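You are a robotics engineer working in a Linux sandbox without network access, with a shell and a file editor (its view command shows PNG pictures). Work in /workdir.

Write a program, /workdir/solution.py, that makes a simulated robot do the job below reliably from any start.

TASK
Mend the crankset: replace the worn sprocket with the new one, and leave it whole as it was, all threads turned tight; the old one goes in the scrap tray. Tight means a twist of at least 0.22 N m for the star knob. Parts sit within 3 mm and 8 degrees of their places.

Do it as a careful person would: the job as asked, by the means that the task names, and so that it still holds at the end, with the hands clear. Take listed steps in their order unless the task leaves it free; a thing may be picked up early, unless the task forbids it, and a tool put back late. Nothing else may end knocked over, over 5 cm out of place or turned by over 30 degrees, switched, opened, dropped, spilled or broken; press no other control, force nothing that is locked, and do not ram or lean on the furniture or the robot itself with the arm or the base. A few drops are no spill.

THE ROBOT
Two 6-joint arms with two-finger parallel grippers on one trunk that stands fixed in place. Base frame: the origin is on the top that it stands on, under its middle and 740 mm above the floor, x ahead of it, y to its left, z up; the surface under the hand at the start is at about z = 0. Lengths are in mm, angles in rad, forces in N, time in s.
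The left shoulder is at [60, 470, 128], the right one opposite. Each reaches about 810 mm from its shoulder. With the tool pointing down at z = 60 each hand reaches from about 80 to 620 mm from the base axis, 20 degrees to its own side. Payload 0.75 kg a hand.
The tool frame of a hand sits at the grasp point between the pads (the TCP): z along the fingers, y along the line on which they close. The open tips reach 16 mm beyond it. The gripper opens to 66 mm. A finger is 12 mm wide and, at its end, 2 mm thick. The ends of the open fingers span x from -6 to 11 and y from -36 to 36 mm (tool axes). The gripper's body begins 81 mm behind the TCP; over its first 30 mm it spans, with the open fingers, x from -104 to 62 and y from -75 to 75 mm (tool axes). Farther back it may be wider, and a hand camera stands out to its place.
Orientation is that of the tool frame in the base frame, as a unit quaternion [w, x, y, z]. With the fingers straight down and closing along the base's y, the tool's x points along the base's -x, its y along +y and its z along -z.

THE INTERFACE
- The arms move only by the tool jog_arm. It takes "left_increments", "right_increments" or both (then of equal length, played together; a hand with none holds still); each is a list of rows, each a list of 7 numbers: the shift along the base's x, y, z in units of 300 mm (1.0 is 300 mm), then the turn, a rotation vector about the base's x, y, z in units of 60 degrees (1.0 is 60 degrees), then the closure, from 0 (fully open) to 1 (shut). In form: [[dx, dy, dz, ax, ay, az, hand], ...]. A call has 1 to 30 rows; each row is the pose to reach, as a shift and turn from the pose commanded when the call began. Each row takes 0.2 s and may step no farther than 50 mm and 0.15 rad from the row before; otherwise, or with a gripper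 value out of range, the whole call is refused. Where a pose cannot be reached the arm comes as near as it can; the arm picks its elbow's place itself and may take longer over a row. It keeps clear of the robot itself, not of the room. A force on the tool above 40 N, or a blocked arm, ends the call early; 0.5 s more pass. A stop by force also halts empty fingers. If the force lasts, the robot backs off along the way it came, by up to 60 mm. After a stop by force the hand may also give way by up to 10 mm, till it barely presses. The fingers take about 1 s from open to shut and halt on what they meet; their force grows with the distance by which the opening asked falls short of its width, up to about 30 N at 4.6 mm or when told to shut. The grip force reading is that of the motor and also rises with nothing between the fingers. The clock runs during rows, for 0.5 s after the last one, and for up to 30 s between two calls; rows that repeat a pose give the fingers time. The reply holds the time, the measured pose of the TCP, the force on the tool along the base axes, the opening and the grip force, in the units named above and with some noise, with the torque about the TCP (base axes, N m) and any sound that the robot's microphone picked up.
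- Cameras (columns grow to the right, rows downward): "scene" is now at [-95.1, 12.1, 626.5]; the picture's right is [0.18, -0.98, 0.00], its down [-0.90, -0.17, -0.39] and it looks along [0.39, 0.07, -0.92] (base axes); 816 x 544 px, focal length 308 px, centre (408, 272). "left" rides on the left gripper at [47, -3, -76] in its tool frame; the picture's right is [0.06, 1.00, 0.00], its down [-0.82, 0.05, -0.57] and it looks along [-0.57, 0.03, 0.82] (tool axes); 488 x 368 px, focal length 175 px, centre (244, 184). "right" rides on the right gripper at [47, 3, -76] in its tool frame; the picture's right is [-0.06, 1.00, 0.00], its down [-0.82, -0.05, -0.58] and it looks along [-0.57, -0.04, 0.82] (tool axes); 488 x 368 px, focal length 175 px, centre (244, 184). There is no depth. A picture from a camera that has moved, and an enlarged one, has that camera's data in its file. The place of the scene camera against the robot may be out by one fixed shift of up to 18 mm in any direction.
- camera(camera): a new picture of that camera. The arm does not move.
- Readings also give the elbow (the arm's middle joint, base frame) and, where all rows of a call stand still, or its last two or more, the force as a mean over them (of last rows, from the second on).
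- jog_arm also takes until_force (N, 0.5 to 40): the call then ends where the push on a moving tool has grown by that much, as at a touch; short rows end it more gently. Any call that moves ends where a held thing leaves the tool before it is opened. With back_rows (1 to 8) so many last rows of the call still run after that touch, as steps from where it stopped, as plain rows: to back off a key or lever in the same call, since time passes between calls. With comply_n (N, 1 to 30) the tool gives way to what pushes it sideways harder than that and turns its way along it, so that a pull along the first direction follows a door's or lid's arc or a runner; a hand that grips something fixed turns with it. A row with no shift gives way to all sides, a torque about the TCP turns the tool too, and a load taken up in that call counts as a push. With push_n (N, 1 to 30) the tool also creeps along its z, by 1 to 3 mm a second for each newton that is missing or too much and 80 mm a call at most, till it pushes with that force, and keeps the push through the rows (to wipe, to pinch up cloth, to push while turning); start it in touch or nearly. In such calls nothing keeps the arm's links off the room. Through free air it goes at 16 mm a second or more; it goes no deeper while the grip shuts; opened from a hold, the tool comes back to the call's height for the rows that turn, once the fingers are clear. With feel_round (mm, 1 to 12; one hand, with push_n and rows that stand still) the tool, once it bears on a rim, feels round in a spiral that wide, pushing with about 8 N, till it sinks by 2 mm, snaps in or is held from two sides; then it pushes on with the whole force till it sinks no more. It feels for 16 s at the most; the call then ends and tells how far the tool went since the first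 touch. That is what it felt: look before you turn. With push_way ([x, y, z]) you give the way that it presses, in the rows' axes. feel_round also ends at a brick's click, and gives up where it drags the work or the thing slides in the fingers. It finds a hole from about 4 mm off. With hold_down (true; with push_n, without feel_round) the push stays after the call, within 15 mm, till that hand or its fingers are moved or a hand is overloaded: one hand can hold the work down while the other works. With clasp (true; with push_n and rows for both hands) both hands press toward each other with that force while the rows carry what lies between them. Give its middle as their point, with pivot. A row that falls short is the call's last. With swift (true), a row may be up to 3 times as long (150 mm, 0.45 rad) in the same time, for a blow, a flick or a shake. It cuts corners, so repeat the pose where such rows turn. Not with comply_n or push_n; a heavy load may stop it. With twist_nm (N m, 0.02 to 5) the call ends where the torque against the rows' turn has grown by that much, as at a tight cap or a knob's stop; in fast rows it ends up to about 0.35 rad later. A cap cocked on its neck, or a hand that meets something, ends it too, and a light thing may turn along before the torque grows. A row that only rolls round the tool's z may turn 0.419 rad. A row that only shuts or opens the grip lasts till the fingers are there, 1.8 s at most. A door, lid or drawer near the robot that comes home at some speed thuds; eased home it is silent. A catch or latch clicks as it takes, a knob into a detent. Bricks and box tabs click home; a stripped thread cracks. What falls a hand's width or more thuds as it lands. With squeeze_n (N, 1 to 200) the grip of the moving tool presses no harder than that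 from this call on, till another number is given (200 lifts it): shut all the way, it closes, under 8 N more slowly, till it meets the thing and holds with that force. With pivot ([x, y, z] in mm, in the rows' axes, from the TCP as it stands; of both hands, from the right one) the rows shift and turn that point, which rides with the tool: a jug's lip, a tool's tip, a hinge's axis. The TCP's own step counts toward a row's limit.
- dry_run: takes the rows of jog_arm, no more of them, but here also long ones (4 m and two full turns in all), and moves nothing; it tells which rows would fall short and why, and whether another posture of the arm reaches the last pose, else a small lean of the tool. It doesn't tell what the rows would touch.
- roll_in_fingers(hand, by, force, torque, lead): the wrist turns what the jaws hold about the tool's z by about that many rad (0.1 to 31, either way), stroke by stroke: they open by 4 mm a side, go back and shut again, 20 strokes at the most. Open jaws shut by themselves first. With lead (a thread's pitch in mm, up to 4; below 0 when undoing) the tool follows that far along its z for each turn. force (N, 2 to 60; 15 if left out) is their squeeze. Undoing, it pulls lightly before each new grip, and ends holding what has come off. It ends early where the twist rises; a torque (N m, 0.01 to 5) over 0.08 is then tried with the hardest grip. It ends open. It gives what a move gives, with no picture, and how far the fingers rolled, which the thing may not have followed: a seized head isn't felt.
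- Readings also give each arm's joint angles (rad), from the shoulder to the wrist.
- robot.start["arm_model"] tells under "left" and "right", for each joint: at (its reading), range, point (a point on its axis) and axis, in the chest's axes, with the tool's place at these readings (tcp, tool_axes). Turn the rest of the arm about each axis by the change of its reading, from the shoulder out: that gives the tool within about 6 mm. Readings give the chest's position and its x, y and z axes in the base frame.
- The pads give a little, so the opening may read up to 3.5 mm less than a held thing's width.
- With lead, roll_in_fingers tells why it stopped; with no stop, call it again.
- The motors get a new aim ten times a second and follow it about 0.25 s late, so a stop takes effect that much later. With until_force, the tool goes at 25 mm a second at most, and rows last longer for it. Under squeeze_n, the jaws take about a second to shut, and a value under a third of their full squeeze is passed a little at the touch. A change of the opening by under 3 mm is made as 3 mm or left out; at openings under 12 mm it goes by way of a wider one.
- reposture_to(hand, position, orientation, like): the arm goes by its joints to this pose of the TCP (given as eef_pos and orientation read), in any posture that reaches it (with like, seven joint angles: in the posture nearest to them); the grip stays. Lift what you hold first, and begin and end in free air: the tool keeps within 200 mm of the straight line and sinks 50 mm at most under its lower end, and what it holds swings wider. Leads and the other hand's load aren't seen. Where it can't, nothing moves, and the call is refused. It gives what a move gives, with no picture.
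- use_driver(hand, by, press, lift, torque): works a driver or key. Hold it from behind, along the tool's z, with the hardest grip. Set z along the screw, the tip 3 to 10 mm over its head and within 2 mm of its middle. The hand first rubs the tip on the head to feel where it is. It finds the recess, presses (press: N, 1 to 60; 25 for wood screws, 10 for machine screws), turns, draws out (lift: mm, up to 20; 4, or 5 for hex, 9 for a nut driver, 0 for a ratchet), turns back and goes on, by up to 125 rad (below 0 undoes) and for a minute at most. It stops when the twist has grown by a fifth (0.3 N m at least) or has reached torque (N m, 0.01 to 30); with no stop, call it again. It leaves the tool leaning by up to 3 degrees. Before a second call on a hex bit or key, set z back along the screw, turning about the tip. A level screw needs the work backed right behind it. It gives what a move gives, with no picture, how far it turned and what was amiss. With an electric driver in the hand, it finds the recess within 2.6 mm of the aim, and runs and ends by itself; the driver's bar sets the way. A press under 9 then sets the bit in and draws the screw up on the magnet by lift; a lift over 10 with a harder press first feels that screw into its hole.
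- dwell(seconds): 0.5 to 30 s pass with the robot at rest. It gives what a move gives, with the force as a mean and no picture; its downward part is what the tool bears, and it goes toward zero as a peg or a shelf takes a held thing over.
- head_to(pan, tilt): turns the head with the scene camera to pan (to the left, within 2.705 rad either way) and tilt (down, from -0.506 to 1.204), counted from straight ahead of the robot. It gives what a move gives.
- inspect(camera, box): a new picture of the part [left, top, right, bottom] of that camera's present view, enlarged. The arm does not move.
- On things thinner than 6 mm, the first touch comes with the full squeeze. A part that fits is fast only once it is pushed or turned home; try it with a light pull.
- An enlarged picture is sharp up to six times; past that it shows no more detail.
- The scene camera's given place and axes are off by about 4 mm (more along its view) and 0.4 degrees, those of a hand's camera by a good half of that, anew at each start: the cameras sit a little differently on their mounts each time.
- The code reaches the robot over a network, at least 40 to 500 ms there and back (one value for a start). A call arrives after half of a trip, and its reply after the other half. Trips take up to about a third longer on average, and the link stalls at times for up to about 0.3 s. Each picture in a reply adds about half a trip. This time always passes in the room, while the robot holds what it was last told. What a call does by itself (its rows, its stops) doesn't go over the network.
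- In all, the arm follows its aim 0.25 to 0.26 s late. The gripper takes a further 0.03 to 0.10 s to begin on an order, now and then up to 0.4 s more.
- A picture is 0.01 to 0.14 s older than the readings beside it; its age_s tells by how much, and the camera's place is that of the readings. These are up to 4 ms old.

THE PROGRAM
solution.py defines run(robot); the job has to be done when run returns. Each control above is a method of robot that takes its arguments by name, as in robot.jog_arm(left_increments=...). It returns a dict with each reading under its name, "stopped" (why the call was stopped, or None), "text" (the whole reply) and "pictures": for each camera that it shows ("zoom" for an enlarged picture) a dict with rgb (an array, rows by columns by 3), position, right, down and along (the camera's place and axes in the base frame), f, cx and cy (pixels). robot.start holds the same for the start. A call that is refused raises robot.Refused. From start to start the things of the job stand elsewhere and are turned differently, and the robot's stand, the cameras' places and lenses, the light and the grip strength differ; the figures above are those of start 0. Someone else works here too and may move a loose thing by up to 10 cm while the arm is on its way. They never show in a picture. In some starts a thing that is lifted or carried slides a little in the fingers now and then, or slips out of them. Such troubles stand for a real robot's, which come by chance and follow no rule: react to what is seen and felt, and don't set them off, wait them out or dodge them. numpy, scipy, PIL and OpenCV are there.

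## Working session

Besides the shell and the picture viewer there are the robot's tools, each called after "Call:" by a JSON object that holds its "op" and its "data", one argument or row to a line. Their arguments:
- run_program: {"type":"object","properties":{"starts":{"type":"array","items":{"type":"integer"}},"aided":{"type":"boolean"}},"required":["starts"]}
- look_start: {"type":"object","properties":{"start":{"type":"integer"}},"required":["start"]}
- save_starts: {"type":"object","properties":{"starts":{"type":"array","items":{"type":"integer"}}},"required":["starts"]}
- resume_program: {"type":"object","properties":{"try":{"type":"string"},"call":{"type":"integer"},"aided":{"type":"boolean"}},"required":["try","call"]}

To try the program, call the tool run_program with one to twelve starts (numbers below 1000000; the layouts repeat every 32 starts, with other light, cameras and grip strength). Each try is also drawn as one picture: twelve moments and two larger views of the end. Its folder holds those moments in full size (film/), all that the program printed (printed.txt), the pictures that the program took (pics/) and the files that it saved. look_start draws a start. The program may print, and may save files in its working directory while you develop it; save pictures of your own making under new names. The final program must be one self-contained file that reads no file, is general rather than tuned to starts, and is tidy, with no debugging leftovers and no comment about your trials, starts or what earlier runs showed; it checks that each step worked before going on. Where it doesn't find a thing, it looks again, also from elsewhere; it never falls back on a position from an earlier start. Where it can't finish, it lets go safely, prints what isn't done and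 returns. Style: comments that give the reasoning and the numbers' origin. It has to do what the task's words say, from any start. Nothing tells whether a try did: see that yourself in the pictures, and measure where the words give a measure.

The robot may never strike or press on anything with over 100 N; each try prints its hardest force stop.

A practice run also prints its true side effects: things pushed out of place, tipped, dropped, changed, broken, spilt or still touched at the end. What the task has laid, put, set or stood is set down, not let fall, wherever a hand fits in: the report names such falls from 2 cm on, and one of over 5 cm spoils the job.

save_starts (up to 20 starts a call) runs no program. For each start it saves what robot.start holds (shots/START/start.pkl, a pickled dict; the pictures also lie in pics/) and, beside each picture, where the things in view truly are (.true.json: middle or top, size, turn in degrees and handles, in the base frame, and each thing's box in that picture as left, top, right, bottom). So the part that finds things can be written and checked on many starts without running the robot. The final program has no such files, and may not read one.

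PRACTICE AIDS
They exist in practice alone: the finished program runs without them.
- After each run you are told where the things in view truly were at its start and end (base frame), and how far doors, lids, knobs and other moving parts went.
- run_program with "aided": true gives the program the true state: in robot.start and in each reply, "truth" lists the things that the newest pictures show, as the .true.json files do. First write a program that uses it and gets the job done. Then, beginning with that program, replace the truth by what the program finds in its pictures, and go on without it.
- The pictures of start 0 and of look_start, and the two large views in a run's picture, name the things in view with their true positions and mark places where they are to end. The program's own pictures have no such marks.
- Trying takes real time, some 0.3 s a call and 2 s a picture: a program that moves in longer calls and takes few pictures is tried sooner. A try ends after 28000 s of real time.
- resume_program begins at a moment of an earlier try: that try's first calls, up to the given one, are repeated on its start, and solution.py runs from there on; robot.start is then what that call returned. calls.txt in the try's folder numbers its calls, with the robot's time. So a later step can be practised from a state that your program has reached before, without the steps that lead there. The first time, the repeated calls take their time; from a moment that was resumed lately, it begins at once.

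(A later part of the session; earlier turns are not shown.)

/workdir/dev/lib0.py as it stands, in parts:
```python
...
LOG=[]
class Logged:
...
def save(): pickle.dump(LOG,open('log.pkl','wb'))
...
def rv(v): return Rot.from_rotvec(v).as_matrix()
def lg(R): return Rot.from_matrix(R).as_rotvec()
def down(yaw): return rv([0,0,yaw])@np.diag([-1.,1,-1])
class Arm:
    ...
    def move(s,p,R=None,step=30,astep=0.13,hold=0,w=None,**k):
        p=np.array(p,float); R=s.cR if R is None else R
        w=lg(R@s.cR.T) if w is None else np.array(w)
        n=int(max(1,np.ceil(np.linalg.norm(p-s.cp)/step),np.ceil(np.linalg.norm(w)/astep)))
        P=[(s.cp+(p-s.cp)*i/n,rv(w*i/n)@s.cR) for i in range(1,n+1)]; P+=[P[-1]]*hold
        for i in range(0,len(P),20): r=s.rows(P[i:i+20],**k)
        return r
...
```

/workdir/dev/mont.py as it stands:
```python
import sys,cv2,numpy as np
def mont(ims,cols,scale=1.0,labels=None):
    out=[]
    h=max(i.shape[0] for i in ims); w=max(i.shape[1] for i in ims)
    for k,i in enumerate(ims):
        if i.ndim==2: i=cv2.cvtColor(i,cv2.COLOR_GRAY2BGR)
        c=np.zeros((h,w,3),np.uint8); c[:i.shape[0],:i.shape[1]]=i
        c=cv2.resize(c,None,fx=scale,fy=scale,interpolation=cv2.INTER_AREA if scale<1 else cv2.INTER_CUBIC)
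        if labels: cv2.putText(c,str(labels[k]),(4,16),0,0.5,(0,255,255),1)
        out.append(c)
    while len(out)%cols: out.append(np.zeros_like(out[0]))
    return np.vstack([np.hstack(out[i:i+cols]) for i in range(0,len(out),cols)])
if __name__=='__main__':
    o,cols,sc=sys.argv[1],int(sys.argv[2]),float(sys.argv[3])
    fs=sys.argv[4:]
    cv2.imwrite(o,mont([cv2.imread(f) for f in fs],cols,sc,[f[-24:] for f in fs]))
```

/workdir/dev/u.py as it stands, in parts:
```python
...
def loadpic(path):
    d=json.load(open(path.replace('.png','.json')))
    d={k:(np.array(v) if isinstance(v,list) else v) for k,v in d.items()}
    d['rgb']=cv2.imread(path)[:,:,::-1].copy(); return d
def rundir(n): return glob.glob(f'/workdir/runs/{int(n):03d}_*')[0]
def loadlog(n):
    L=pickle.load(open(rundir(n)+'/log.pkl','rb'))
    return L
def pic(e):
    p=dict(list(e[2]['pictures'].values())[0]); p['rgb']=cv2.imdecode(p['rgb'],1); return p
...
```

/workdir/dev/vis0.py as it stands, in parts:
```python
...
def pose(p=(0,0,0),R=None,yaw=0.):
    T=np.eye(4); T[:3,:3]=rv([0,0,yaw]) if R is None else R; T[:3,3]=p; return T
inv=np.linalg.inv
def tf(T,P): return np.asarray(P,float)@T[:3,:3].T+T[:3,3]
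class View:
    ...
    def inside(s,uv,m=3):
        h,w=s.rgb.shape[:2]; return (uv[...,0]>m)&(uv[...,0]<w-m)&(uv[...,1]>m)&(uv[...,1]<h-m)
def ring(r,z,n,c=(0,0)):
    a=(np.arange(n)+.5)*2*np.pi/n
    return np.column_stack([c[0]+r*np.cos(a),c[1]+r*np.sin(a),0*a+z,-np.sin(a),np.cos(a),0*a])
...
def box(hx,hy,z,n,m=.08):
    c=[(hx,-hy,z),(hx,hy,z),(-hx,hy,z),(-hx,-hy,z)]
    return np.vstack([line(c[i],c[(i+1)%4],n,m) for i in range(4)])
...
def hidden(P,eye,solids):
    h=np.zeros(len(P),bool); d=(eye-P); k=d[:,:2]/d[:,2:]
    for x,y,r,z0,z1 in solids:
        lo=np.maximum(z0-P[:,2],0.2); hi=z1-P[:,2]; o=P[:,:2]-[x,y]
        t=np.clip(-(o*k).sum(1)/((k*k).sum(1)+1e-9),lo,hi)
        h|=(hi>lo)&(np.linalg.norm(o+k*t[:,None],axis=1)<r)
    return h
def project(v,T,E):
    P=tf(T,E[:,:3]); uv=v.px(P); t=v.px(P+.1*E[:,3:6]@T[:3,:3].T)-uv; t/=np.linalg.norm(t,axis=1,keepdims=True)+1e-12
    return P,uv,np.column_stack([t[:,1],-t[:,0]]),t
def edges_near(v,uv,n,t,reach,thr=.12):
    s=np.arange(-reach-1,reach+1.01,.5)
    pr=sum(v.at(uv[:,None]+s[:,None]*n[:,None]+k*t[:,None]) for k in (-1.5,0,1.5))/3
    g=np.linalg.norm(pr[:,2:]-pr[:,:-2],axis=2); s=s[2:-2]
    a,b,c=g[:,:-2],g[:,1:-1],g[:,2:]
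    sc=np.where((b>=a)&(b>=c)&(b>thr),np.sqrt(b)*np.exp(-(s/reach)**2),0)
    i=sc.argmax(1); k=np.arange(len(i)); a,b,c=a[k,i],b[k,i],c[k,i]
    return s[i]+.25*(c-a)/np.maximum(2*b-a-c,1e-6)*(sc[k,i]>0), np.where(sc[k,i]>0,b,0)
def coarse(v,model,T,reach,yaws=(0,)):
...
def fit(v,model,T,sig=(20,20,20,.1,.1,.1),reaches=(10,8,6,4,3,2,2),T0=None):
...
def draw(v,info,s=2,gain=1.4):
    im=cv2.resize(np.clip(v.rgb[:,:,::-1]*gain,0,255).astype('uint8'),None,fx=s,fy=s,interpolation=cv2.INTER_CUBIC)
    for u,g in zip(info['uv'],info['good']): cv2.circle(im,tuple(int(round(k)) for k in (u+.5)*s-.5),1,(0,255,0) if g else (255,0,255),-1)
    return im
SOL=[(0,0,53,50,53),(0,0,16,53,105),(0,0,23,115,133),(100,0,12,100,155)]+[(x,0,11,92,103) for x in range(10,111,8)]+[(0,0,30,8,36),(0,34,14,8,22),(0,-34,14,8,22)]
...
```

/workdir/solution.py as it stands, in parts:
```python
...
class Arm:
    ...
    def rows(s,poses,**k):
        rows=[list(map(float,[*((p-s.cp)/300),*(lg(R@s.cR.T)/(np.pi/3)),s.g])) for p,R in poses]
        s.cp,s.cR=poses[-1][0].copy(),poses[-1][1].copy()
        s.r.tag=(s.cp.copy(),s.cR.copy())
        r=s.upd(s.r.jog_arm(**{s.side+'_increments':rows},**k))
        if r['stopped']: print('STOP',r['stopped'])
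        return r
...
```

View /workdir/dev/m.png

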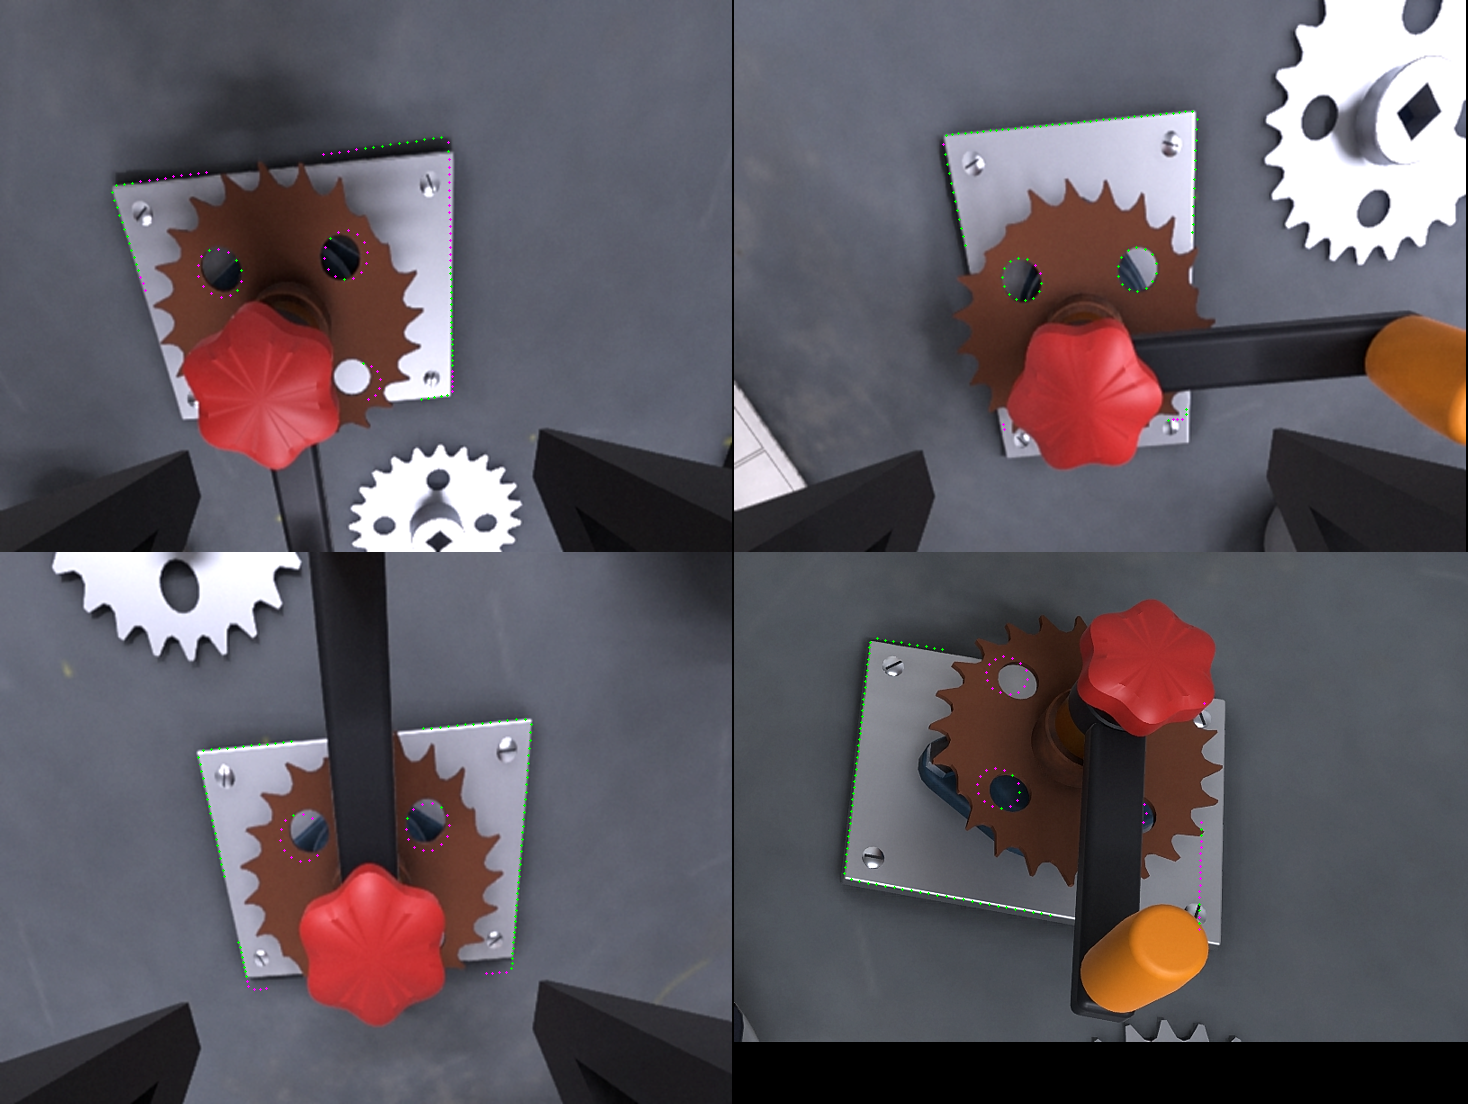

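```bash
cd /workdir/dev; cat > ba.py <<'E'
from u import *; from vis0 import *
from scipy.optimize import least_squares
def ba(items,par,free,rounds=(5,3,2,2)):
    # items: [view, gen(eye,par)->(E,vis), T, sig(optional), T0]
    par=dict(par)
    for reach in rounds:
        obs=[]
        for it in items:
            v,gen,T=it[:3]; eye=tf(inv(T),v.T[:3,3]); E,vis=gen(eye,par); P,uv,n,t=project(v,T,E); vis=vis&v.inside(uv)
            d,g=edges_near(v,uv,n,t,reach); vis&=g>0
            obs.append((eye,vis,(uv+d[:,None]*n)[vis],n[vis],np.sqrt(np.minimum(g[vis]/.4,1))))
        def mk(x,k):
            T=items[k][2].copy(); y=x[len(free)+6*k:][:6]; T[:3,3]+=y[:3]; T[:3,:3]=rv(y[3:]/100)@T[:3,:3]; return T
        def res(x):
            p=dict(par); 
            for i,f in enumerate(free): p[f]=par[f]+x[i]
            o=[]
            for k,(it,(eye,vis,tg,n,w)) in enumerate(zip(items,obs)):
                T=mk(x,k); E,_=it[1](eye,p); o.append(w*((tg-it[0].px(tf(T,E[vis,:3])))*n).sum(1))
                if len(it)>3: o.append(np.tile(np.r_[T[:3,3]-it[4][:3,3],lg(T[:3,:3]@it[4][:3,:3].T)]/it[3]*.2,25))
            return np.concatenate(o+[x[:len(free)]*.05])
        s=least_squares(res,np.zeros(len(free)+6*len(items)),loss='cauchy',f_scale=reach*.25,max_nfev=12)
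        for k in range(len(items)): items[k][2]=mk(s.x,k)
        for i,f in enumerate(free): par[f]+=s.x[i]
    print({f:round(float(par[f]),2) for f in free},'med',np.median(abs(s.fun)))
    return par
def mod(gen,par):
    def m(eye):
        E,v=gen(eye,par); return E[v]
    return m
E
cat > t1.py <<'E'
from ba import *
L=loadlog(5); ims=[]
W=pose((150,-140,0),yaw=np.pi)
def gen(eye,p):
    E=np.vstack([box(p['hx'],p['hy'],p['hz'],40,.02)]+[ring(p['r'],53,14,(a*p['rh']/2**.5,b*p['rh']/2**.5)) for a in (1,-1) for b in (1,-1)])
    return E,~hidden(E[:,:3],eye,SOL)
par=dict(hx=50,hy=70,hz=8,r=7.4,rh=31)
vs=[View(pic(e)) for e in L if e[0]=='inspect' and e[1]['camera']=='right']+[View(loadpic(rundir(4)+'/pics/005_zoom.png'))]
items=[]
for v in vs:
    T=coarse(v,mod(gen,par),W,60,np.radians([-3,0,3])); T,i=fit(v,mod(gen,par),T); items.append([v,gen,T])
par=ba(items,par,['hx','hz','r','rh'])
for v,_,T in items:
    T,i=fit(v,mod(gen,par),T,reaches=(2,2)); C=W@inv(T)@v.T
    print(round(i['q'],2),v.T[:3,3],C[:3,3]-v.T[:3,3],np.degrees(lg(C[:3,:3]@v.T[:3,:3].T)))
    ims.append(draw(v,i,1.))
cv2.imwrite('m.png',mont(ims[:6],3))
E
python3 t1.py
```

```text
{'hx': 50.25, 'hz': 7.6, 'r': 7.21, 'rh': 31.13} med 0.09016265377146793
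1.0 [ 197.1 -143.5  260.1] [-0.818 -0.118  0.351] [ 0.241  0.223 -1.372]
1.0 [ 214.7 -145.3  254.5] [-0.464 -0.407  0.288] [ 0.245  0.186 -1.368]
1.0 [ 198.9 -169.1  271.4] [-0.765 -0.571  0.273] [ 0.24   0.225 -1.321]
1.0 [ 147.4 -190.3  275. ] [-2.654 -0.095  0.179] [ 0.332  0.359 -1.367]
1.0 [ 102.4 -139.3  273.9] [-2.283  1.222  0.674] [ 0.628  0.306 -1.354]
1.0 [ 102.8 -137.8  333.8] [-1.895  1.103  0.938] [ 0.618  0.327 -1.247]
0.91 [-95.1  12.2 626.5] [ -4.252   7.051 -10.726] [ 0.299 -0.256  0.049]
```

```bash
cd /workdir; cat > dev/e2.py <<'E'
def run(robot):
    robot=Logged(robot)
    LOG.append(('start',{},{**robot.start,'pictures':{}},None))
    try:
        c=np.array([t for t in robot.start['truth'] if t['name']=='star knob'][0]['centre']); c[2]=0
        side='left' if c[1]>0 else 'right'; y0=0 if side=='left' else np.pi; sg=1 if side=='left' else -1
        a=Arm(robot,side)
        a.move([c[0]+60,sg*280,310],w=[0,0,y0])
        rng=np.random.default_rng(0)
        P=[([0,0,200],0,[0,0]),([0,0,200],0.7,[0,0]),([0,0,200],0,[0,0]),([0,0,200],-.7,[0,0]),([0,0,200],0,[0,0]),([40,0,200],0,[0,0]),([0,0,200],0,[0,0]),([-30,0,200],0,[0,0]),([0,0,200],0,[0,0]),
           ([0,0,200],0,[.2,0]),([0,0,200],0,[0,0]),([0,0,200],0,[-.2,0]),([0,0,200],0,[0,0]),([0,0,200],0,[0,.2]),([0,0,200],0,[0,0]),([0,0,200],0,[0,-.2]),([0,0,200],0,[0,0]),
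           ([0,0,160],0,[0,0]),([0,0,280],0,[0,0]),([10,50*sg,220],0,[0,0]),([30,-60*sg,220],0,[0,0]),([60,-90*sg,240],0,[0,0])]
        for p,y,t in P:
            a.move(c+p,rv([*t,0])@down(y0+y),hold=4); robot.inspect(camera=side,box=[122,0,366,184])
    finally: save()
E
cat dev/lib0.py dev/e2.py > solution.py
```

```text
(no output)
```

Call:
{"op": "run_program", "data": {
  "starts": [1,4,8,5],
  "aided": true
}}

```text
start 1: the program ran to its end; ended at 57 s after 45 calls; force stops 0; side effects: none; picture: runs/006_start1/film.png
truly, at the start (base frame, mm): new sprocket middle [156.0, -9.0, 11.0], turned 86.0 degrees; shaft spacer middle [50.0, 240.0, 80.0], turned 90.0 degrees; crank arm middle [98.0, 240.0, 122.0], turned 0.0 degrees; star knob middle [50.0, 240.0, 119.0], turned 90.0 degrees; worn sprocket middle [50.0, 240.0, 61.0], turned 90.0 degrees; scrap tray top [70.0, -160.0, 4.0], turned 90.0 degrees
truly, at the end (base frame, mm): new sprocket middle [156.0, -9.0, 11.0], turned 86.0 degrees; shaft spacer middle [50.0, 240.0, 80.0], turned 90.0 degrees; crank arm middle [98.0, 240.0, 122.0], turned 0.0 degrees; star knob middle [50.0, 240.0, 119.0], turned 90.0 degrees; worn sprocket middle [50.0, 240.0, 61.0], turned 90.0 degrees; scrap tray top [70.0, -160.0, 4.0], turned 90.0 degrees; scrap tray middle [70.0, -160.0, 16.0], turned 90.0 degrees; leaflet middle [-224.0, -37.0, 133.0], turned 84.0 degrees

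start 4: the program ran to its end; ended at 64 s after 45 calls; force stops 0; side effects: none; picture: runs/006_start4/film.png
truly, at the start (base frame, mm): new sprocket middle [165.0, 46.0, 11.0], turned -145.0 degrees; shaft spacer middle [100.0, 190.0, 80.0], turned 90.0 degrees; crank arm middle [148.0, 190.0, 122.0], turned 0.0 degrees; star knob middle [100.0, 190.0, 119.0], turned 90.0 degrees; worn sprocket middle [100.0, 190.0, 61.0], turned 90.0 degrees; scrap tray top [120.0, -210.0, 4.0], turned 90.0 degrees; scrap tray middle [120.0, -210.0, 16.0], turned 90.0 degrees
truly, at the end (base frame, mm): new sprocket middle [165.0, 46.0, 11.0], turned -145.0 degrees; shaft spacer middle [100.0, 190.0, 80.0], turned 90.0 degrees; crank arm middle [148.0, 190.0, 122.0], turned 0.0 degrees; star knob middle [100.0, 190.0, 119.0], turned 90.0 degrees; worn sprocket middle [100.0, 190.0, 61.0], turned 90.0 degrees; scrap tray top [120.0, -210.0, 4.0], turned 90.0 degrees; scrap tray middle [120.0, -210.0, 16.0], turned 90.0 degrees; leaflet middle [-244.0, 1.0, 133.0], turned 83.0 degrees

start 8: the program ran to its end; ended at 63 s after 46 calls; force stops 0; side effects: none; picture: runs/006_start8/film.png
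truly, at the start (base frame, mm): new sprocket middle [149.0, -34.0, 11.0], turned -82.0 degrees; shaft spacer middle [150.0, -240.0, 80.0], turned -90.0 degrees; crank arm middle [102.0, -240.0, 122.0], turned -180.0 degrees; star knob middle [150.0, -240.0, 119.0], turned -90.0 degrees; worn sprocket middle [150.0, -240.0, 61.0], turned -90.0 degrees; scrap tray top [130.0, 160.0, 4.0], turned -90.0 degrees
truly, at the end (base frame, mm): new sprocket middle [149.0, -34.0, 11.0], turned -82.0 degrees; shaft spacer middle [150.0, -240.0, 80.0], turned -90.0 degrees; crank arm middle [102.0, -240.0, 122.0], turned -180.0 degrees; star knob middle [150.0, -240.0, 119.0], turned -90.0 degrees; worn sprocket middle [150.0, -240.0, 61.0], turned -90.0 degrees; scrap tray top [130.0, 160.0, 4.0], turned -90.0 degrees; leaflet middle [345.0, 70.0, 133.0], turned -89.0 degrees; scrap tray middle [130.0, 160.0, 16.0], turned -90.0 degrees

start 5: the program ran to its end; ended at 48 s after 45 calls; force stops 0; side effects: none; picture: runs/006_start5/film.png
truly, at the start (base frame, mm): new sprocket middle [194.0, 68.0, 11.0], turned 98.0 degrees; shaft spacer middle [100.0, 240.0, 80.0], turned 90.0 degrees; crank arm middle [148.0, 240.0, 122.0], turned 0.0 degrees; star knob middle [100.0, 240.0, 119.0], turned 90.0 degrees; worn sprocket middle [100.0, 240.0, 61.0], turned 90.0 degrees; scrap tray top [120.0, -160.0, 4.0], turned 90.0 degrees
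truly, at the end (base frame, mm): new sprocket middle [194.0, 68.0, 11.0], turned 98.0 degrees; shaft spacer middle [100.0, 240.0, 80.0], turned 90.0 degrees; crank arm middle [148.0, 240.0, 122.0], turned 0.0 degrees; star knob middle [100.0, 240.0, 119.0], turned 90.0 degrees; worn sprocket middle [100.0, 240.0, 61.0], turned 90.0 degrees; scrap tray top [120.0, -160.0, 4.0], turned 90.0 degrees; scrap tray middle [120.0, -160.0, 16.0], turned 90.0 degrees; leaflet middle [-237.0, 140.0, 133.0], turned 86.0 degrees
```

```bash
cd /workdir/dev; ls ../runs; cat > t2.py <<'E'
from ba import *
def gen(eye,p):
    E=np.vstack([box(50,70,8,40,.02)]+[ring(7.3,53,14,(a*22,b*22)) for a in (1,-1) for b in (1,-1)])
    return E,~hidden(E[:,:3],eye,SOL)
m=mod(gen,{})
out={}
for n in sys.argv[1:]:
    L=loadlog(n); c=np.array([t for t in L[0][2]['truth'] if t['name']=='star knob'][0]['centre']); c[2]=0
    side='left' if c[1]>0 else 'right'; W=pose(c,yaw=0 if side=='left' else np.pi); T=None; print(n,side,c); o=[]
    for k,e in enumerate(L):
        if e[0]=='inspect':
            v=View(pic(e)); T=coarse(v,m,W if T is None else T,60,np.radians([-6,-3,0,3,6] if T is None else [0])); T,i=fit(v,m,T); C=W@inv(T)@v.T
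            o.append((L[k-1][2],v.T,C,i['q']))
            if n==sys.argv[1] or len(o)%4==1: print(round(i['q'],2),v.T[:3,3].round(),(C[:3,3]-v.T[:3,3]).round(1),np.degrees(lg(C[:3,:3]@v.T[:3,:3].T)).round(2),(tf(T,[0,0,105])-tf(W,[0,0,105])).round(1))
    out[n]=(side,L[0][2],W,o)
pickle.dump(out,open('cal.pkl','wb'))
E
python3 t2.py 6 7 8 9
```

```text
002_start1
004_start0
005_start0
006_start1
006_start4
006_start5
006_start8
6 left [100. 240.   0.]
0.99 [ 52. 237. 278.] [ 1.3 -3.5  0.9] [0.14 0.42 3.93] [ 0.3 -0.2 -0.6]
0.93 [ 63. 207. 277.] [ 3.  -0.4  1.2] [-0.14  0.48  3.97] [ 0.7 -1.6 -0.8]
0.99 [ 50. 238. 275.] [ 2.  -3.4  0.9] [0.15 0.49 3.96] [-0.3 -0.4 -0.5]
0.99 [ 61. 270. 275.] [-0.9 -3.   0.8] [0.03 0.38 3.97] [ 0.1  0.2 -0.5]
1.0 [ 50. 238. 275.] [ 1.7 -3.7  0.8] [0.17 0.45 4.  ] [-0.1 -0.2 -0.5]
0.94 [ 90. 242. 273.] [ 0.7 -2.8  0.8] [-0.03  0.21  3.97] [-0.   2.2 -0.7]
0.99 [ 52. 235. 273.] [ 1.6 -3.2  0.8] [0.12 0.4  3.99] [ 0.  -0.5 -0.5]
0.96 [ 19. 236. 272.] [ 2.5 -2.8  1. ] [0.08 0.58 3.99] [-0.5 -3.  -0.2]
1.0 [ 47. 238. 272.] [ 1.5 -3.5  0.5] [0.15 0.37 3.97] [-0.2 -0.6 -0.1]
0.99 [ 49. 225. 272.] [ 1.9 -2.8  0.3] [ 0.13 -0.21  3.95] [-1.4 -1.  -0.5]
1.0 [ 50. 236. 273.] [ 1.6 -3.4  0.8] [0.14 0.37 4.  ] [-0.1 -0.5 -0.5]
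0.99 [ 50. 250. 272.] [ 1.6 -3.1  1.5] [0.03 1.14 3.87] [ 1.2 -0.3 -0.5]
1.0 [ 51. 241. 274.] [ 1.4 -3.2  0.8] [0.07 0.46 3.96] [ 0.1 -0.3 -0.4]
0.99 [ 66. 241. 282.] [ 2.  -3.1  0.5] [0.76 0.61 3.77] [-0.1 -1.4 -0.1]
1.0 [ 52. 236. 271.] [ 1.8 -3.6  0.7] [0.22 0.44 3.96] [-0.2 -0.3 -0.4]
0.92 [ 36. 236. 261.] [ 2.  -3.5  1.2] [-0.61  0.33  4.08] [-0.6  0.7 -0.8]
0.99 [ 50. 238. 271.] [ 2.1 -3.2  1. ] [0.07 0.55 4.  ] [-0.2 -0.4 -0.6]
0.97 [ 50. 240. 236.] [ 1.4 -3.8  0.6] [0.11 0.39 4.04] [-0.3  0.1 -0.3]
0.98 [ 50. 238. 351.] [ 2.7 -2.4  0.8] [0.12 0.6  3.89] [ 0.  -1.4 -0.3]
0.96 [ 58. 286. 296.] [ 1.2 -1.9  0.5] [-0.08  0.36  3.94] [-3.2 -0.6 -0.3]
0.91 [ 79. 184. 293.] [ 0.1 -2.2  1.1] [-0.08  0.07  3.99] [ 4.2  0.8 -1. ]
0.95 [110. 152. 314.] [ 1.9 -2.6 -0.8] [0.   0.49 3.97] [6.2 3.1 0.7]Traceback (most recent call last):
  File "/workdir/dev/t2.py", line 8, in <module>
    L=loadlog(n); c=np.array([t for t in L[0][2]['truth'] if t['name']=='star knob'][0]['centre']); c[2]=0
  File "/workdir/dev/u.py", line 11, in loadlog
    L=pickle.load(open(rundir(n)+'/log.pkl','rb'))
                       ~~~~~~^^^
  File "/workdir/dev/u.py", line 9, in rundir
    def rundir(n): return glob.glob(f'/workdir/runs/{int(n):03d}_*')[0]
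                          ~~~~~~~~~~~~~~~~~~~~~~~~~~~~~~~~~~~~~~~~~~^^^
IndexError: list index out of range
```

```bash
cd /workdir/dev; python3 - <<'E'
s=open('u.py').read()
s=s.replace("def rundir(n): return glob.glob(f'/workdir/runs/{int(n):03d}_*')[0]","""def rundir(n):
    n=str(n).split('_'); return glob.glob(f'/workdir/runs/{int(n[0]):03d}_'+('*' if len(n)==1 else '*[a-z]'+n[1]))[0]""")
open('u.py','w').write(s)
E
python3 t2.py 6_1 6_4 6_8 6_5
```

```text
6_1 left [ 50. 240.   0.]
1.0 [ -0. 238. 278.] [ 1.9 -1.2  5.5] [-0.14 -1.23  1.31] [-5.7  0.6 -6.5]
0.99 [ 12. 208. 278.] [ 2.6 -1.5  5.9] [-0.33 -1.21  1.29] [-5.6  1.8 -6.4]
1.0 [ -0. 237. 277.] [ 1.4 -1.3  5.3] [-0.1  -1.26  1.31] [-5.2  0.5 -6.3]
0.99 [  9. 268. 276.] [ 0.9 -0.2  5.7] [-0.01 -1.43  1.29] [-6.  -0.6 -6.7]
1.0 [  0. 238. 276.] [ 1.9 -1.3  5.5] [-0.14 -1.2   1.31] [-5.5  0.7 -6.5]
0.98 [ 40. 239. 276.] [ 1.7 -1.6  5.4] [ 0.31 -1.2   1.2 ] [-5.4  0.5 -5.5]
1.0 [  1. 237. 276.] [ 1.8 -1.4  5.2] [-0.09 -1.21  1.3 ] [-5.5  0.6 -6.2]
0.99 [-29. 240. 275.] [ 1.8 -1.   5.5] [-0.39 -1.16  1.31] [-5.4  0.5 -7. ]
1.0 [ -1. 237. 276.] [ 1.9 -1.3  5.3] [-0.11 -1.18  1.27] [-5.4  0.6 -6.3]
0.99 [ -0. 225. 272.] [ 1.6 -2.   5.1] [-0.12 -1.67  1.19] [-6.3  1.4 -6.4]
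1.0 [ -0. 235. 274.] [ 1.8 -1.1  5.3] [-0.13 -1.28  1.28] [-5.6  0.5 -6.3]
1.0 [  0. 250. 274.] [1.5 0.1 5.6] [-0.19 -0.92  1.28] [-4.5 -0.6 -6.4]
1.0 [  0. 240. 273.] [ 1.7 -1.2  5.6] [-0.13 -1.25  1.3 ] [-5.5  0.6 -6.6]
0.99 [ 16. 239. 284.] [ 2.5 -1.1  4.8] [ 0.63 -1.13  1.18] [-6.1 -1.5 -5.4]
1.0 [  0. 240. 272.] [ 1.3 -1.3  5.2] [-0.1  -1.34  1.28] [-5.3  0.6 -6.3]
0.97 [-13. 240. 263.] [ 0.1 -1.7  5.9] [-0.77 -1.4   1.24] [-4.1  2.5 -7.3]
1.0 [ -0. 238. 270.] [ 1.4 -1.6  5.4] [-0.08 -1.28  1.25] [-5.1  0.8 -6.5]
1.0 [ -0. 239. 238.] [ 0.9 -1.1  5.4] [-0.14 -1.36  1.07] [-4.1  0.6 -6.5]
1.0 [ -0. 238. 352.] [ 2.9 -2.1  5.6] [-0.05 -1.05  1.7 ] [-7.5  1.  -6.4]
0.99 [  9. 286. 296.] [ 2.2 -1.9  5.2] [ 0.03 -1.32  1.49] [-7.9  0.9 -6.1]
0.99 [ 29. 181. 293.] [ 0.4 -0.7  5.8] [-0.06 -1.43  1.38] [-3.7  0.4 -6.2]
0.95 [ 59. 150. 313.] [ 2.2 -0.4  6.3] [-0.   -0.92  1.43] [-3.4  0.7 -6.1]
6_4 left [100. 190.   0.]
1.0 [ 50. 190. 279.] [7.1 0.4 6.3] [0.49 2.7  5.5 ] [ 1.  -6.5 -4. ]
1.0 [ 49. 188. 275.] [7.4 0.2 6. ] [0.52 2.7  5.56] [ 0.8 -6.3 -3.7]
1.0 [ 49. 186. 270.] [ 7.4 -0.3  6.1] [0.6  2.66 5.54] [ 0.7 -6.1 -3.9]
1.0 [ 49. 190. 276.] [7.4 0.4 5.9] [0.51 2.73 5.52] [ 0.6 -6.5 -3.7]
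1.0 [ 48. 187. 270.] [7.4 0.3 6.2] [0.5  2.61 5.58] [ 0.3 -6.5 -4. ]
1.0 [ 80. 129. 295.] [8.1 0.9 6.1] [0.28 2.76 5.37] [ 6.8 -3.7 -5.5]
6_8 right [ 150. -240.    0.]
0.99 [ 196. -245.  280.] [-0.  -2.9  0.7] [1.1  1.83 0.67] [ 5.7 -0.  -2.2]
1.0 [ 195. -244.  277.] [ 0.3 -2.8  0.6] [1.12 1.84 0.64] [ 5.3 -0.1 -2.1]
1.0 [ 194. -246.  275.] [ 0.1 -2.8  0.4] [1.09 1.81 0.63] [ 5.4  0.  -1.8]
1.0 [ 197. -240.  275.] [ 0.2 -2.9  0.6] [1.07 1.85 0.65] [ 5.3  0.2 -2. ]
1.0 [ 195. -246.  276.] [ 0.4 -2.8  0.5] [1.09 1.79 0.67] [ 5.1 -0.  -2. ]
0.99 [ 227. -184.  294.] [ 0.9 -2.6  1. ] [1.06 1.84 0.64] [ 4.6 -0.1 -2.4]
6_5 left [100. 240.   0.]
0.99 [ 52. 237. 278.] [ 1.3 -3.5  0.9] [0.14 0.42 3.93] [ 0.3 -0.2 -0.6]
1.0 [ 50. 238. 275.] [ 1.7 -3.7  0.8] [0.17 0.45 4.  ] [-0.1 -0.2 -0.5]
1.0 [ 47. 238. 272.] [ 1.5 -3.5  0.5] [0.15 0.37 3.97] [-0.2 -0.6 -0.1]
1.0 [ 51. 241. 274.] [ 1.4 -3.2  0.8] [0.07 0.46 3.96] [ 0.1 -0.3 -0.4]
0.99 [ 50. 238. 271.] [ 2.1 -3.2  1. ] [0.07 0.55 4.  ] [-0.2 -0.4 -0.6]
0.91 [ 79. 184. 293.] [ 0.1 -2.2  1.1] [-0.08  0.07  3.99] [ 4.2  0.8 -1. ]
```

```bash
cd /workdir/dev; cat > t3.py <<'E'
from ba import *
D=pickle.load(open('cal.pkl','rb'))
J=[0,1,3,4,5,6]
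def fk(m,q):
    T=pose((0,0,128))
    for k,j in enumerate(J):
        R=rv(np.array(m['axis'][j])*(q[k]-m['at'][j])); p=np.array(m['point'][j]); T=T@pose(p-R@p,R)
    U,_,V=np.linalg.svd(np.array(m['tool_axes']).T)
    return T@pose(m['tcp'],U@V)
for n,(side,st,W,o) in D.items():
    m=st['arm_model'][side]
    print(n,'fk err',np.array([fk(m,np.array(r[side+'_joint angles'])[J])[:3,3]-r[side+'_eef_pos'] for r,*_ in o]).std(0),np.array([fk(m,np.array(r[side+'_joint angles'])[J])[:3,3]-r[side+'_eef_pos'] for r,*_ in o]).mean(0))
    for sag in (1e-6,.02):
      def res(x,raw=False):
        out=[]
        for r,Tr,C,_ in o:
            q=np.array(r[side+'_joint angles'])[J]; F=fk(m,q); d=x[:6].copy()
            rad=np.hypot(F[0,3]-60,abs(F[1,3])-470); d[1]+=x[12]*(rad-250)/300; d[2]+=x[13]*(rad-250)/300
            P=fk(m,q+d)@inv(F)@Tr@pose(x[6:9],rv(x[9:12]))
            E=P@inv(C); a=tf(W,[0,0,105]); out.append(np.r_[tf(E,a)-a,np.degrees(lg(E[:3,:3]))*2])
        if raw: return np.array(out)
        return np.r_[np.ravel(out)/.2,x[:6]/.05,x[6:9]/2,x[9:12]/.004,x[12:]/sag]
      s=least_squares(res,np.zeros(14),x_scale=[.01]*6+[1]*3+[.01]*5); R=res(s.x,True)
      print('  dq',np.degrees(s.x[:6]).round(2),'cam',s.x[6:9].round(1),np.degrees(s.x[9:12]).round(2),np.degrees(s.x[12:]).round(2),'rms',R.std(0).round(2))
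    print(R[:,:2].T.round(1)); print((R[:,5]/2).round(1))
E
python3 t3.py
```

```text
6_1 fk err [0.147 0.199 0.24 ] [ 0.013 -0.016 -0.022]
  dq [ 0.4  -0.17 -0.05 -1.67  0.08  1.83] cam [-0.4  3.1 -4.9] [0.39 0.16 0.11] [-0. -0.] rms [0.22 0.17 0.14 0.16 0.23 0.06]
  dq [ 0.41 -0.03 -0.2  -1.67  0.2   1.83] cam [ 0.1  3.1 -4.8] [0.41 0.05 0.02] [-0.55  0.06] rms [0.22 0.17 0.11 0.12 0.23 0.06]
[[-0.2  0.1  0.2 -0.1 -0.1  0.1 -0.1 -0.1 -0.  -0.2 -0.3  0.1 -0.   0.2  0.1 -0.1  0.3  0.3 -0.5 -0.3  0.4 -0.1]
 [ 0.   0.2 -0.  -0.2  0.1  0.2  0.1 -0.3  0.  -0.2 -0.2 -0.2 -0.1  0.1 -0.1 -0.1  0.  -0.   0.4  0.2 -0.   0.1]]
[-0.   0.  -0.   0.  -0.   0.1 -0.  -0.   0.   0.1  0.  -0.  -0.   0.   0.   0.   0.   0.   0.   0.  -0.   0. ]
6_4 fk err [0.172 0.178 0.21 ] [-0.027 -0.016 -0.028]
  dq [-1.39 -0.31  0.01  2.16  1.29  3.9 ] cam [0.3 5.8 0.6] [ 0.47 -0.13 -0.14] [ 0. -0.] rms [0.27 0.28 0.23 0.16 0.22 0.06]
  dq [-1.4  -0.65  0.22  2.15  1.16  3.91] cam [-0.4  5.7  0.8] [ 0.49  0.04 -0.01] [ 0.84 -0.37] rms [0.29 0.21 0.16 0.18 0.19 0.06]
[[-0.  -0.4 -0.2 -0.2 -0.  -0.1 -0.1  0.2  0.1 -0.   0.1  0.2 -0.1 -0.  -0.2  0.3 -0.2  0.4 -0.6 -0.6  0.4  0.6]
 [ 0.   0.2  0.1 -0.3  0.1  0.4 -0.2 -0.5  0.3 -0.3  0.   0.2 -0.  -0.  -0.1  0.  -0.  -0.1 -0.2  0.1 -0.1  0.3]]
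[ 0.   0.   0.1  0.   0.   0.   0.   0.   0.1  0.1  0.1 -0.   0.   0.   0.   0.   0.   0.   0.1  0.1  0.   0. ]
6_8 fk err [0.174 0.208 0.194] [-0.138 -0.089 -0.048]
  dq [-0.89 -0.5   0.11  1.63  0.21 -1.65] cam [ 1.2 -0.4 -0.4] [-0.33 -0.19 -0.15] [ 0. -0.] rms [0.23 0.32 0.22 0.22 0.2  0.09]
  dq [-0.89 -0.57  0.12  1.62  0.21 -1.66] cam [ 1.  -0.6 -0.2] [-0.36 -0.14 -0.12] [ 0.63 -0.52] rms [0.26 0.16 0.22 0.22 0.2  0.09]
[[ 0.2 -0.   0.1 -0.2 -0.1 -0.  -0.   0.1  0.  -0.   0.1 -0.1  0.   0.3 -0.1 -0.  -0.3  0.3 -0.6 -0.7  0.4  0.2]
 [ 0.1  0.3 -0.1 -0.2  0.   0.1  0.1  0.   0.1 -0.1 -0.1  0.4  0.2  0.2 -0.1 -0.1 -0.  -0.1 -0.   0.2  0.  -0.3]]
[-0.   0.  -0.  -0.1 -0.  -0.  -0.  -0.  -0.   0.1 -0.  -0.2 -0.1 -0.  -0.  -0.  -0.1 -0.   0.  -0.1  0.   0. ]
6_5 fk err [0.184 0.169 0.267] [-0.096 -0.036 -0.014]
  dq [-0.05  0.16 -0.68  0.32  0.75  3.85] cam [0.6 0.1 3. ] [ 0.11 -0.04 -0.08] [0. 0.] rms [0.2  0.22 0.34 0.16 0.25 0.04]
  dq [-0.05 -0.01 -0.5   0.32  0.61  3.86] cam [-0.1  0.2  2.9] [0.12 0.09 0.02] [ 0.56 -0.03] rms [0.2  0.22 0.31 0.18 0.24 0.04]
[[ 0.1  0.1 -0.2 -0.  -0.1  0.3  0.1 -0.3 -0.   0.1 -0.  -0.   0.2 -0.4 -0.  -0.  -0.   0.2 -0.4  0.1  0.5 -0.1]
 [ 0.3 -0.2  0.1 -0.2  0.3 -0.3 -0.  -0.2  0.2  0.1  0.2 -0.1  0.2 -0.   0.1  0.2  0.2  0.2 -0.1 -0.5 -0.4 -0.1]]
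[ 0. -0.  0.  0. -0.  0. -0. -0.  0. -0. -0. -0.  0.  0.  0. -0. -0. -0.  0.  0. -0. -0.]
```

```bash
cd /workdir/dev; cat > log.py <<'E'
import pickle
LOG=[]
class Logged:
    def __init__(s,r):
        s.r=r; s.start=r.start; s.Refused=r.Refused; s.add('start',{},r.start)
    def add(s,n,k,r):
        q={a:b for a,b in r.items() if a!='pictures'}
        q['pictures']={c:{a:(b if a!='rgb' else cv2.imencode('.png',b)[1]) for a,b in p.items()} for c,p in r.get('pictures',{}).items()}
        LOG.append((n,k,q,{}))
    def __getattr__(s,n):
        f=getattr(s.r,n)
        def g(**k):
            r=f(**k); s.add(n,k,r); return r
        return g
def save(): pickle.dump(LOG,open('log.pkl','wb'))
np.set_printoptions(suppress=True,linewidth=170,precision=2)
E
cat > arm0.py <<'E'
from scipy.optimize import least_squares
JOINTS=[0,1,3,4,5,6]
def down(yaw): return rv([0,0,yaw])@np.diag([-1.,1,-1])
class Arm:
    def __init__(s,robot,side):
        s.robot=robot; s.side=side; st=robot.start; m=st['arm_model'][side]
        chest=np.array(st['chest position'])
        s.axis=np.array(m['axis'])[JOINTS]; s.axis/=np.linalg.norm(s.axis,axis=1,keepdims=True)
        s.point=np.array(m['point'])[JOINTS]+chest; s.q0=np.array(m['at'])[JOINTS]; s.range=np.array(m['range'])[JOINTS]
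        U,_,V=np.linalg.svd(np.array(m['tool_axes']).T); s.T0=pose(m['tcp']+chest,U@V)
        s.mount=inv(s.T0)@View(st['pictures'][side]).T
        s.x=np.zeros(14); s.obs=[]; s.trim=np.eye(4); s.tip=np.zeros(3)
        s.read(st); s.qc=s.q.copy(); s.g=0.
        s.w=np.array([.004,.007,.007,.012,.012,.004]); s.lo=-s.w; s.hi=s.w.copy()
    def fk(s,q,jac=False):
        T=np.eye(4); A=[]; P=[]
        for R,a,p in zip(rv(s.axis*(q-s.q0)[:,None]),s.axis,s.point):
            A.append(T[:3,:3]@a); P.append(tf(T,p)); T=T@pose(p-R@p,R)
        T=T@s.T0
        return (T,np.vstack([np.cross(A,T[:3,3]-np.array(P)).T,np.array(A).T])) if jac else T
    def ik(s,T,q):
        q=q.copy()
        for _ in range(30):
            F,J=s.fk(q,True); e=np.r_[T[:3,3]-F[:3,3],lg(T[:3,:3]@F[:3,:3].T)]
            d=np.linalg.lstsq(J,e,rcond=None)[0]; q+=d*min(1,.3/(abs(d).max()+1e-12))
            if abs(d).max()<1e-6: break
        return q
    def read(s,r):
        s.last=r; w,x,y,z=r[s.side+'_orientation']
        s.q=s.ik(pose(r[s.side+'_eef_pos'],Rot.from_quat([x,y,z,w]).as_matrix()),np.array(r[s.side+'_joint angles'])[JOINTS])
        s.F=np.array(r.get(s.side+'_mean force',r[s.side+'_wrist_force'])); s.M=np.array(r[s.side+'_wrist_torque']); s.gap=r[s.side+'_finger_gap']; return r
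    def dq(s,q,x):
        d=x[:6].copy(); d[1:3]+=x[12:14]*(np.linalg.norm((s.fk(q)[:3,3]-s.point[0])[:2])-280)/300; return d
    def hand(s,q=None):
        q=s.q if q is None else q
        return s.trim@s.fk(q+s.dq(q,s.x))@pose(s.tip)
    def joints(s,H,q):
        q=s.ik(inv(s.trim)@H@pose(-s.tip),q); return q-s.dq(q-s.x[:6],s.x)
    def cam(s,q,x): return s.fk(q+s.dq(q,x))@pose(x[6:9])@s.mount@pose(R=rv(x[9:12]))
    def look(s,box=(122,0,366,184)):
        v=View(s.robot.inspect(camera=s.side,box=list(box))['pictures']['zoom'])
        v.q=s.ik(v.T@inv(s.mount),s.q); v.T=s.trim@s.cam(v.q,s.x); LOG[-1][3].update(T=v.T.copy(),H=s.hand(v.q),gap=s.gap,x=s.x.copy()); return v
    def calibrate(s,W0):
        def res(y):
            W=pose(y[14:17])@W0@pose(yaw=y[17]); o=[]
            for q,C in s.obs:
                E=inv(W)@s.cam(q,y)@C; a=[0,0,80]; o.append(np.r_[tf(E,a)-a,lg(E[:3,:3])*120]/.25)
            return np.r_[np.ravel(o),y/np.r_[.015,.01,.01,.03,.02,.06,3,3,3,.004,.004,.004,.01,.01,15,15,2,.02]]
        y=least_squares(res,np.r_[s.x,0,0,0,0],x_scale='jac').x; s.x=y[:14]
        return pose(y[14:17])@W0@pose(yaw=y[17])
    def send(s,qs,**k):
        for i in range(0,len(qs),30):
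            C=s.fk(s.qc); rows=[]
            for q in qs[i:i+30]:
                T=s.fk(q); rows.append([*map(float,np.r_[(T[:3,3]-C[:3,3])/300,lg(T[:3,:3]@C[:3,:3].T)*3/np.pi]),s.g])
            s.qc=q.copy(); r=s.read(s.robot.jog_arm(**{s.side+'_increments':rows},**k))
            if r['stopped']: print('STOP',r['stopped']); s.qc=s.q.copy(); break
        return r
    def move(s,H,step=25,astep=.13,hold=2,turn=None,**k):
        A=s.hand(s.qc-(s.lo+s.hi)/2); w=lg(H[:3,:3]@A[:3,:3].T) if turn is None else np.array([0,0,turn]); d=H[:3,3]-A[:3,3]
        n=int(max(1,np.ceil(np.linalg.norm(d)/step),np.ceil(np.linalg.norm(w)/astep))); qs=[]; q=s.qc
        for i in range(1,n+1):
            q=s.joints(pose(A[:3,3]+d*i/n,rv(w*i/n)@A[:3,:3]),q); qs.append(q+(s.lo+s.hi)/2)
        if n>20: s.send(qs[:n//2],**k); qs=qs[n//2:]
        return s.send(qs+[qs[-1]]*hold,**k)
    def nudge(s,H,fine=False,rows=1):
        q0=s.q.copy(); want=s.joints(H,q0)-q0
        tol=np.array([.0005,.0015,.0005,.003,.0007,.003])
        use=abs(want)>tol
        if fine: use[[1,3]]=False
        want=np.where(use,want,0); J=s.fk(q0,True)[1]
        k=[0,2,4]; want[k]+=np.linalg.solve(J[:3,k],H[:3,3]-s.hand(q0+want)[:3,3])
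        lag=np.where(want>tol,s.hi,np.where(want<-tol,s.lo,s.qc-q0-want))
        qc=q0+want+lag; a=s.qc.copy()
        s.send([a+(qc-a)*min(1,i/rows) for i in range(1,rows+4)])
        d=s.q-q0; e=s.qc-s.q; th=np.array([.001,.002,.002,.004,.003,.003])
        s.hi=np.where((want>tol)&((d>th)|(e>s.hi)),e,s.hi); s.lo=np.where((want<-tol)&((d<-th)|(e<s.lo)),e,s.lo)
    def err(s,H):
        A=s.hand(); return np.r_[A[:3,3]-H[:3,3],np.degrees(lg(A[:3,:3]@H[:3,:3].T))]
    def grip(s,g,n=2,**k):
        s.g=float(g); return s.send([s.qc]*n,**k)
def whole(eye):
    E=np.vstack([box(50,70,8,40,.02)]+[ring(7.3,53,14,(a*22,b*22)) for a in (1,-1) for b in (1,-1)])
    return E[~hidden(E[:,:3],eye,SOL)]
def begin(robot):
    c=np.array([t for t in robot.start['truth'] if t['name']=='star knob'][0]['centre']); c[2]=0
    side='left' if c[1]>0 else 'right'; y0=0 if side=='left' else np.pi; sg=1 if side=='left' else -1
    a=Arm(robot,side); W=W0=pose(c,yaw=y0)
    a.move(pose([c[0]+60,sg*280,310],down(y0)),turn=y0)
    for p,y in [([0,0,240],0),([0,0,190],.7),([20,-30,200],-.7),([0,0,170],0)]:
        a.move(W@pose(p,down(y)),hold=4); v=a.look()
        T=coarse(v,whole,W,60,np.radians([-6,-3,0,3,6] if not a.obs else [0])); T,i=fit(v,whole,T); a.obs.append((v.q,inv(v.T)@T)); W=a.calibrate(W0)
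    print('cal',i['q'],np.degrees(a.x[:6]),a.x[6:9],W[:3,3])
    return a,W
E
cat > e3.py <<'E'
def run(robot):
    robot=Logged(robot)
    try:
        a,W=begin(robot)
        a.move(W@pose([-60,0,230],down(0)),hold=3)
        for g in (0,.4,.7,1):
            a.grip(g,4); a.look((152,110,336,248)); print(a.gap,a.last[a.side+'_finger_force'])
        a.grip(0)
        for off in ([0,0],[10,10],[-5,-10]):
            a.move(W@pose([*off,200],down(0)))
            for z in (195,190,186,183,181,179.5,178,176.5,175):
                H=W@pose([*off,z],down(0)); a.nudge(H,fine=z<185); print(z,a.err(H).round(1), (a.lo*1e3).round(),(a.hi*1e3).round()) if z==175 else print(a.err(H)[:3].round(1),end='')
    finally: save()
E
cat vis0.py log.py arm0.py e3.py > ../solution.py
```

```text
(no output)
```

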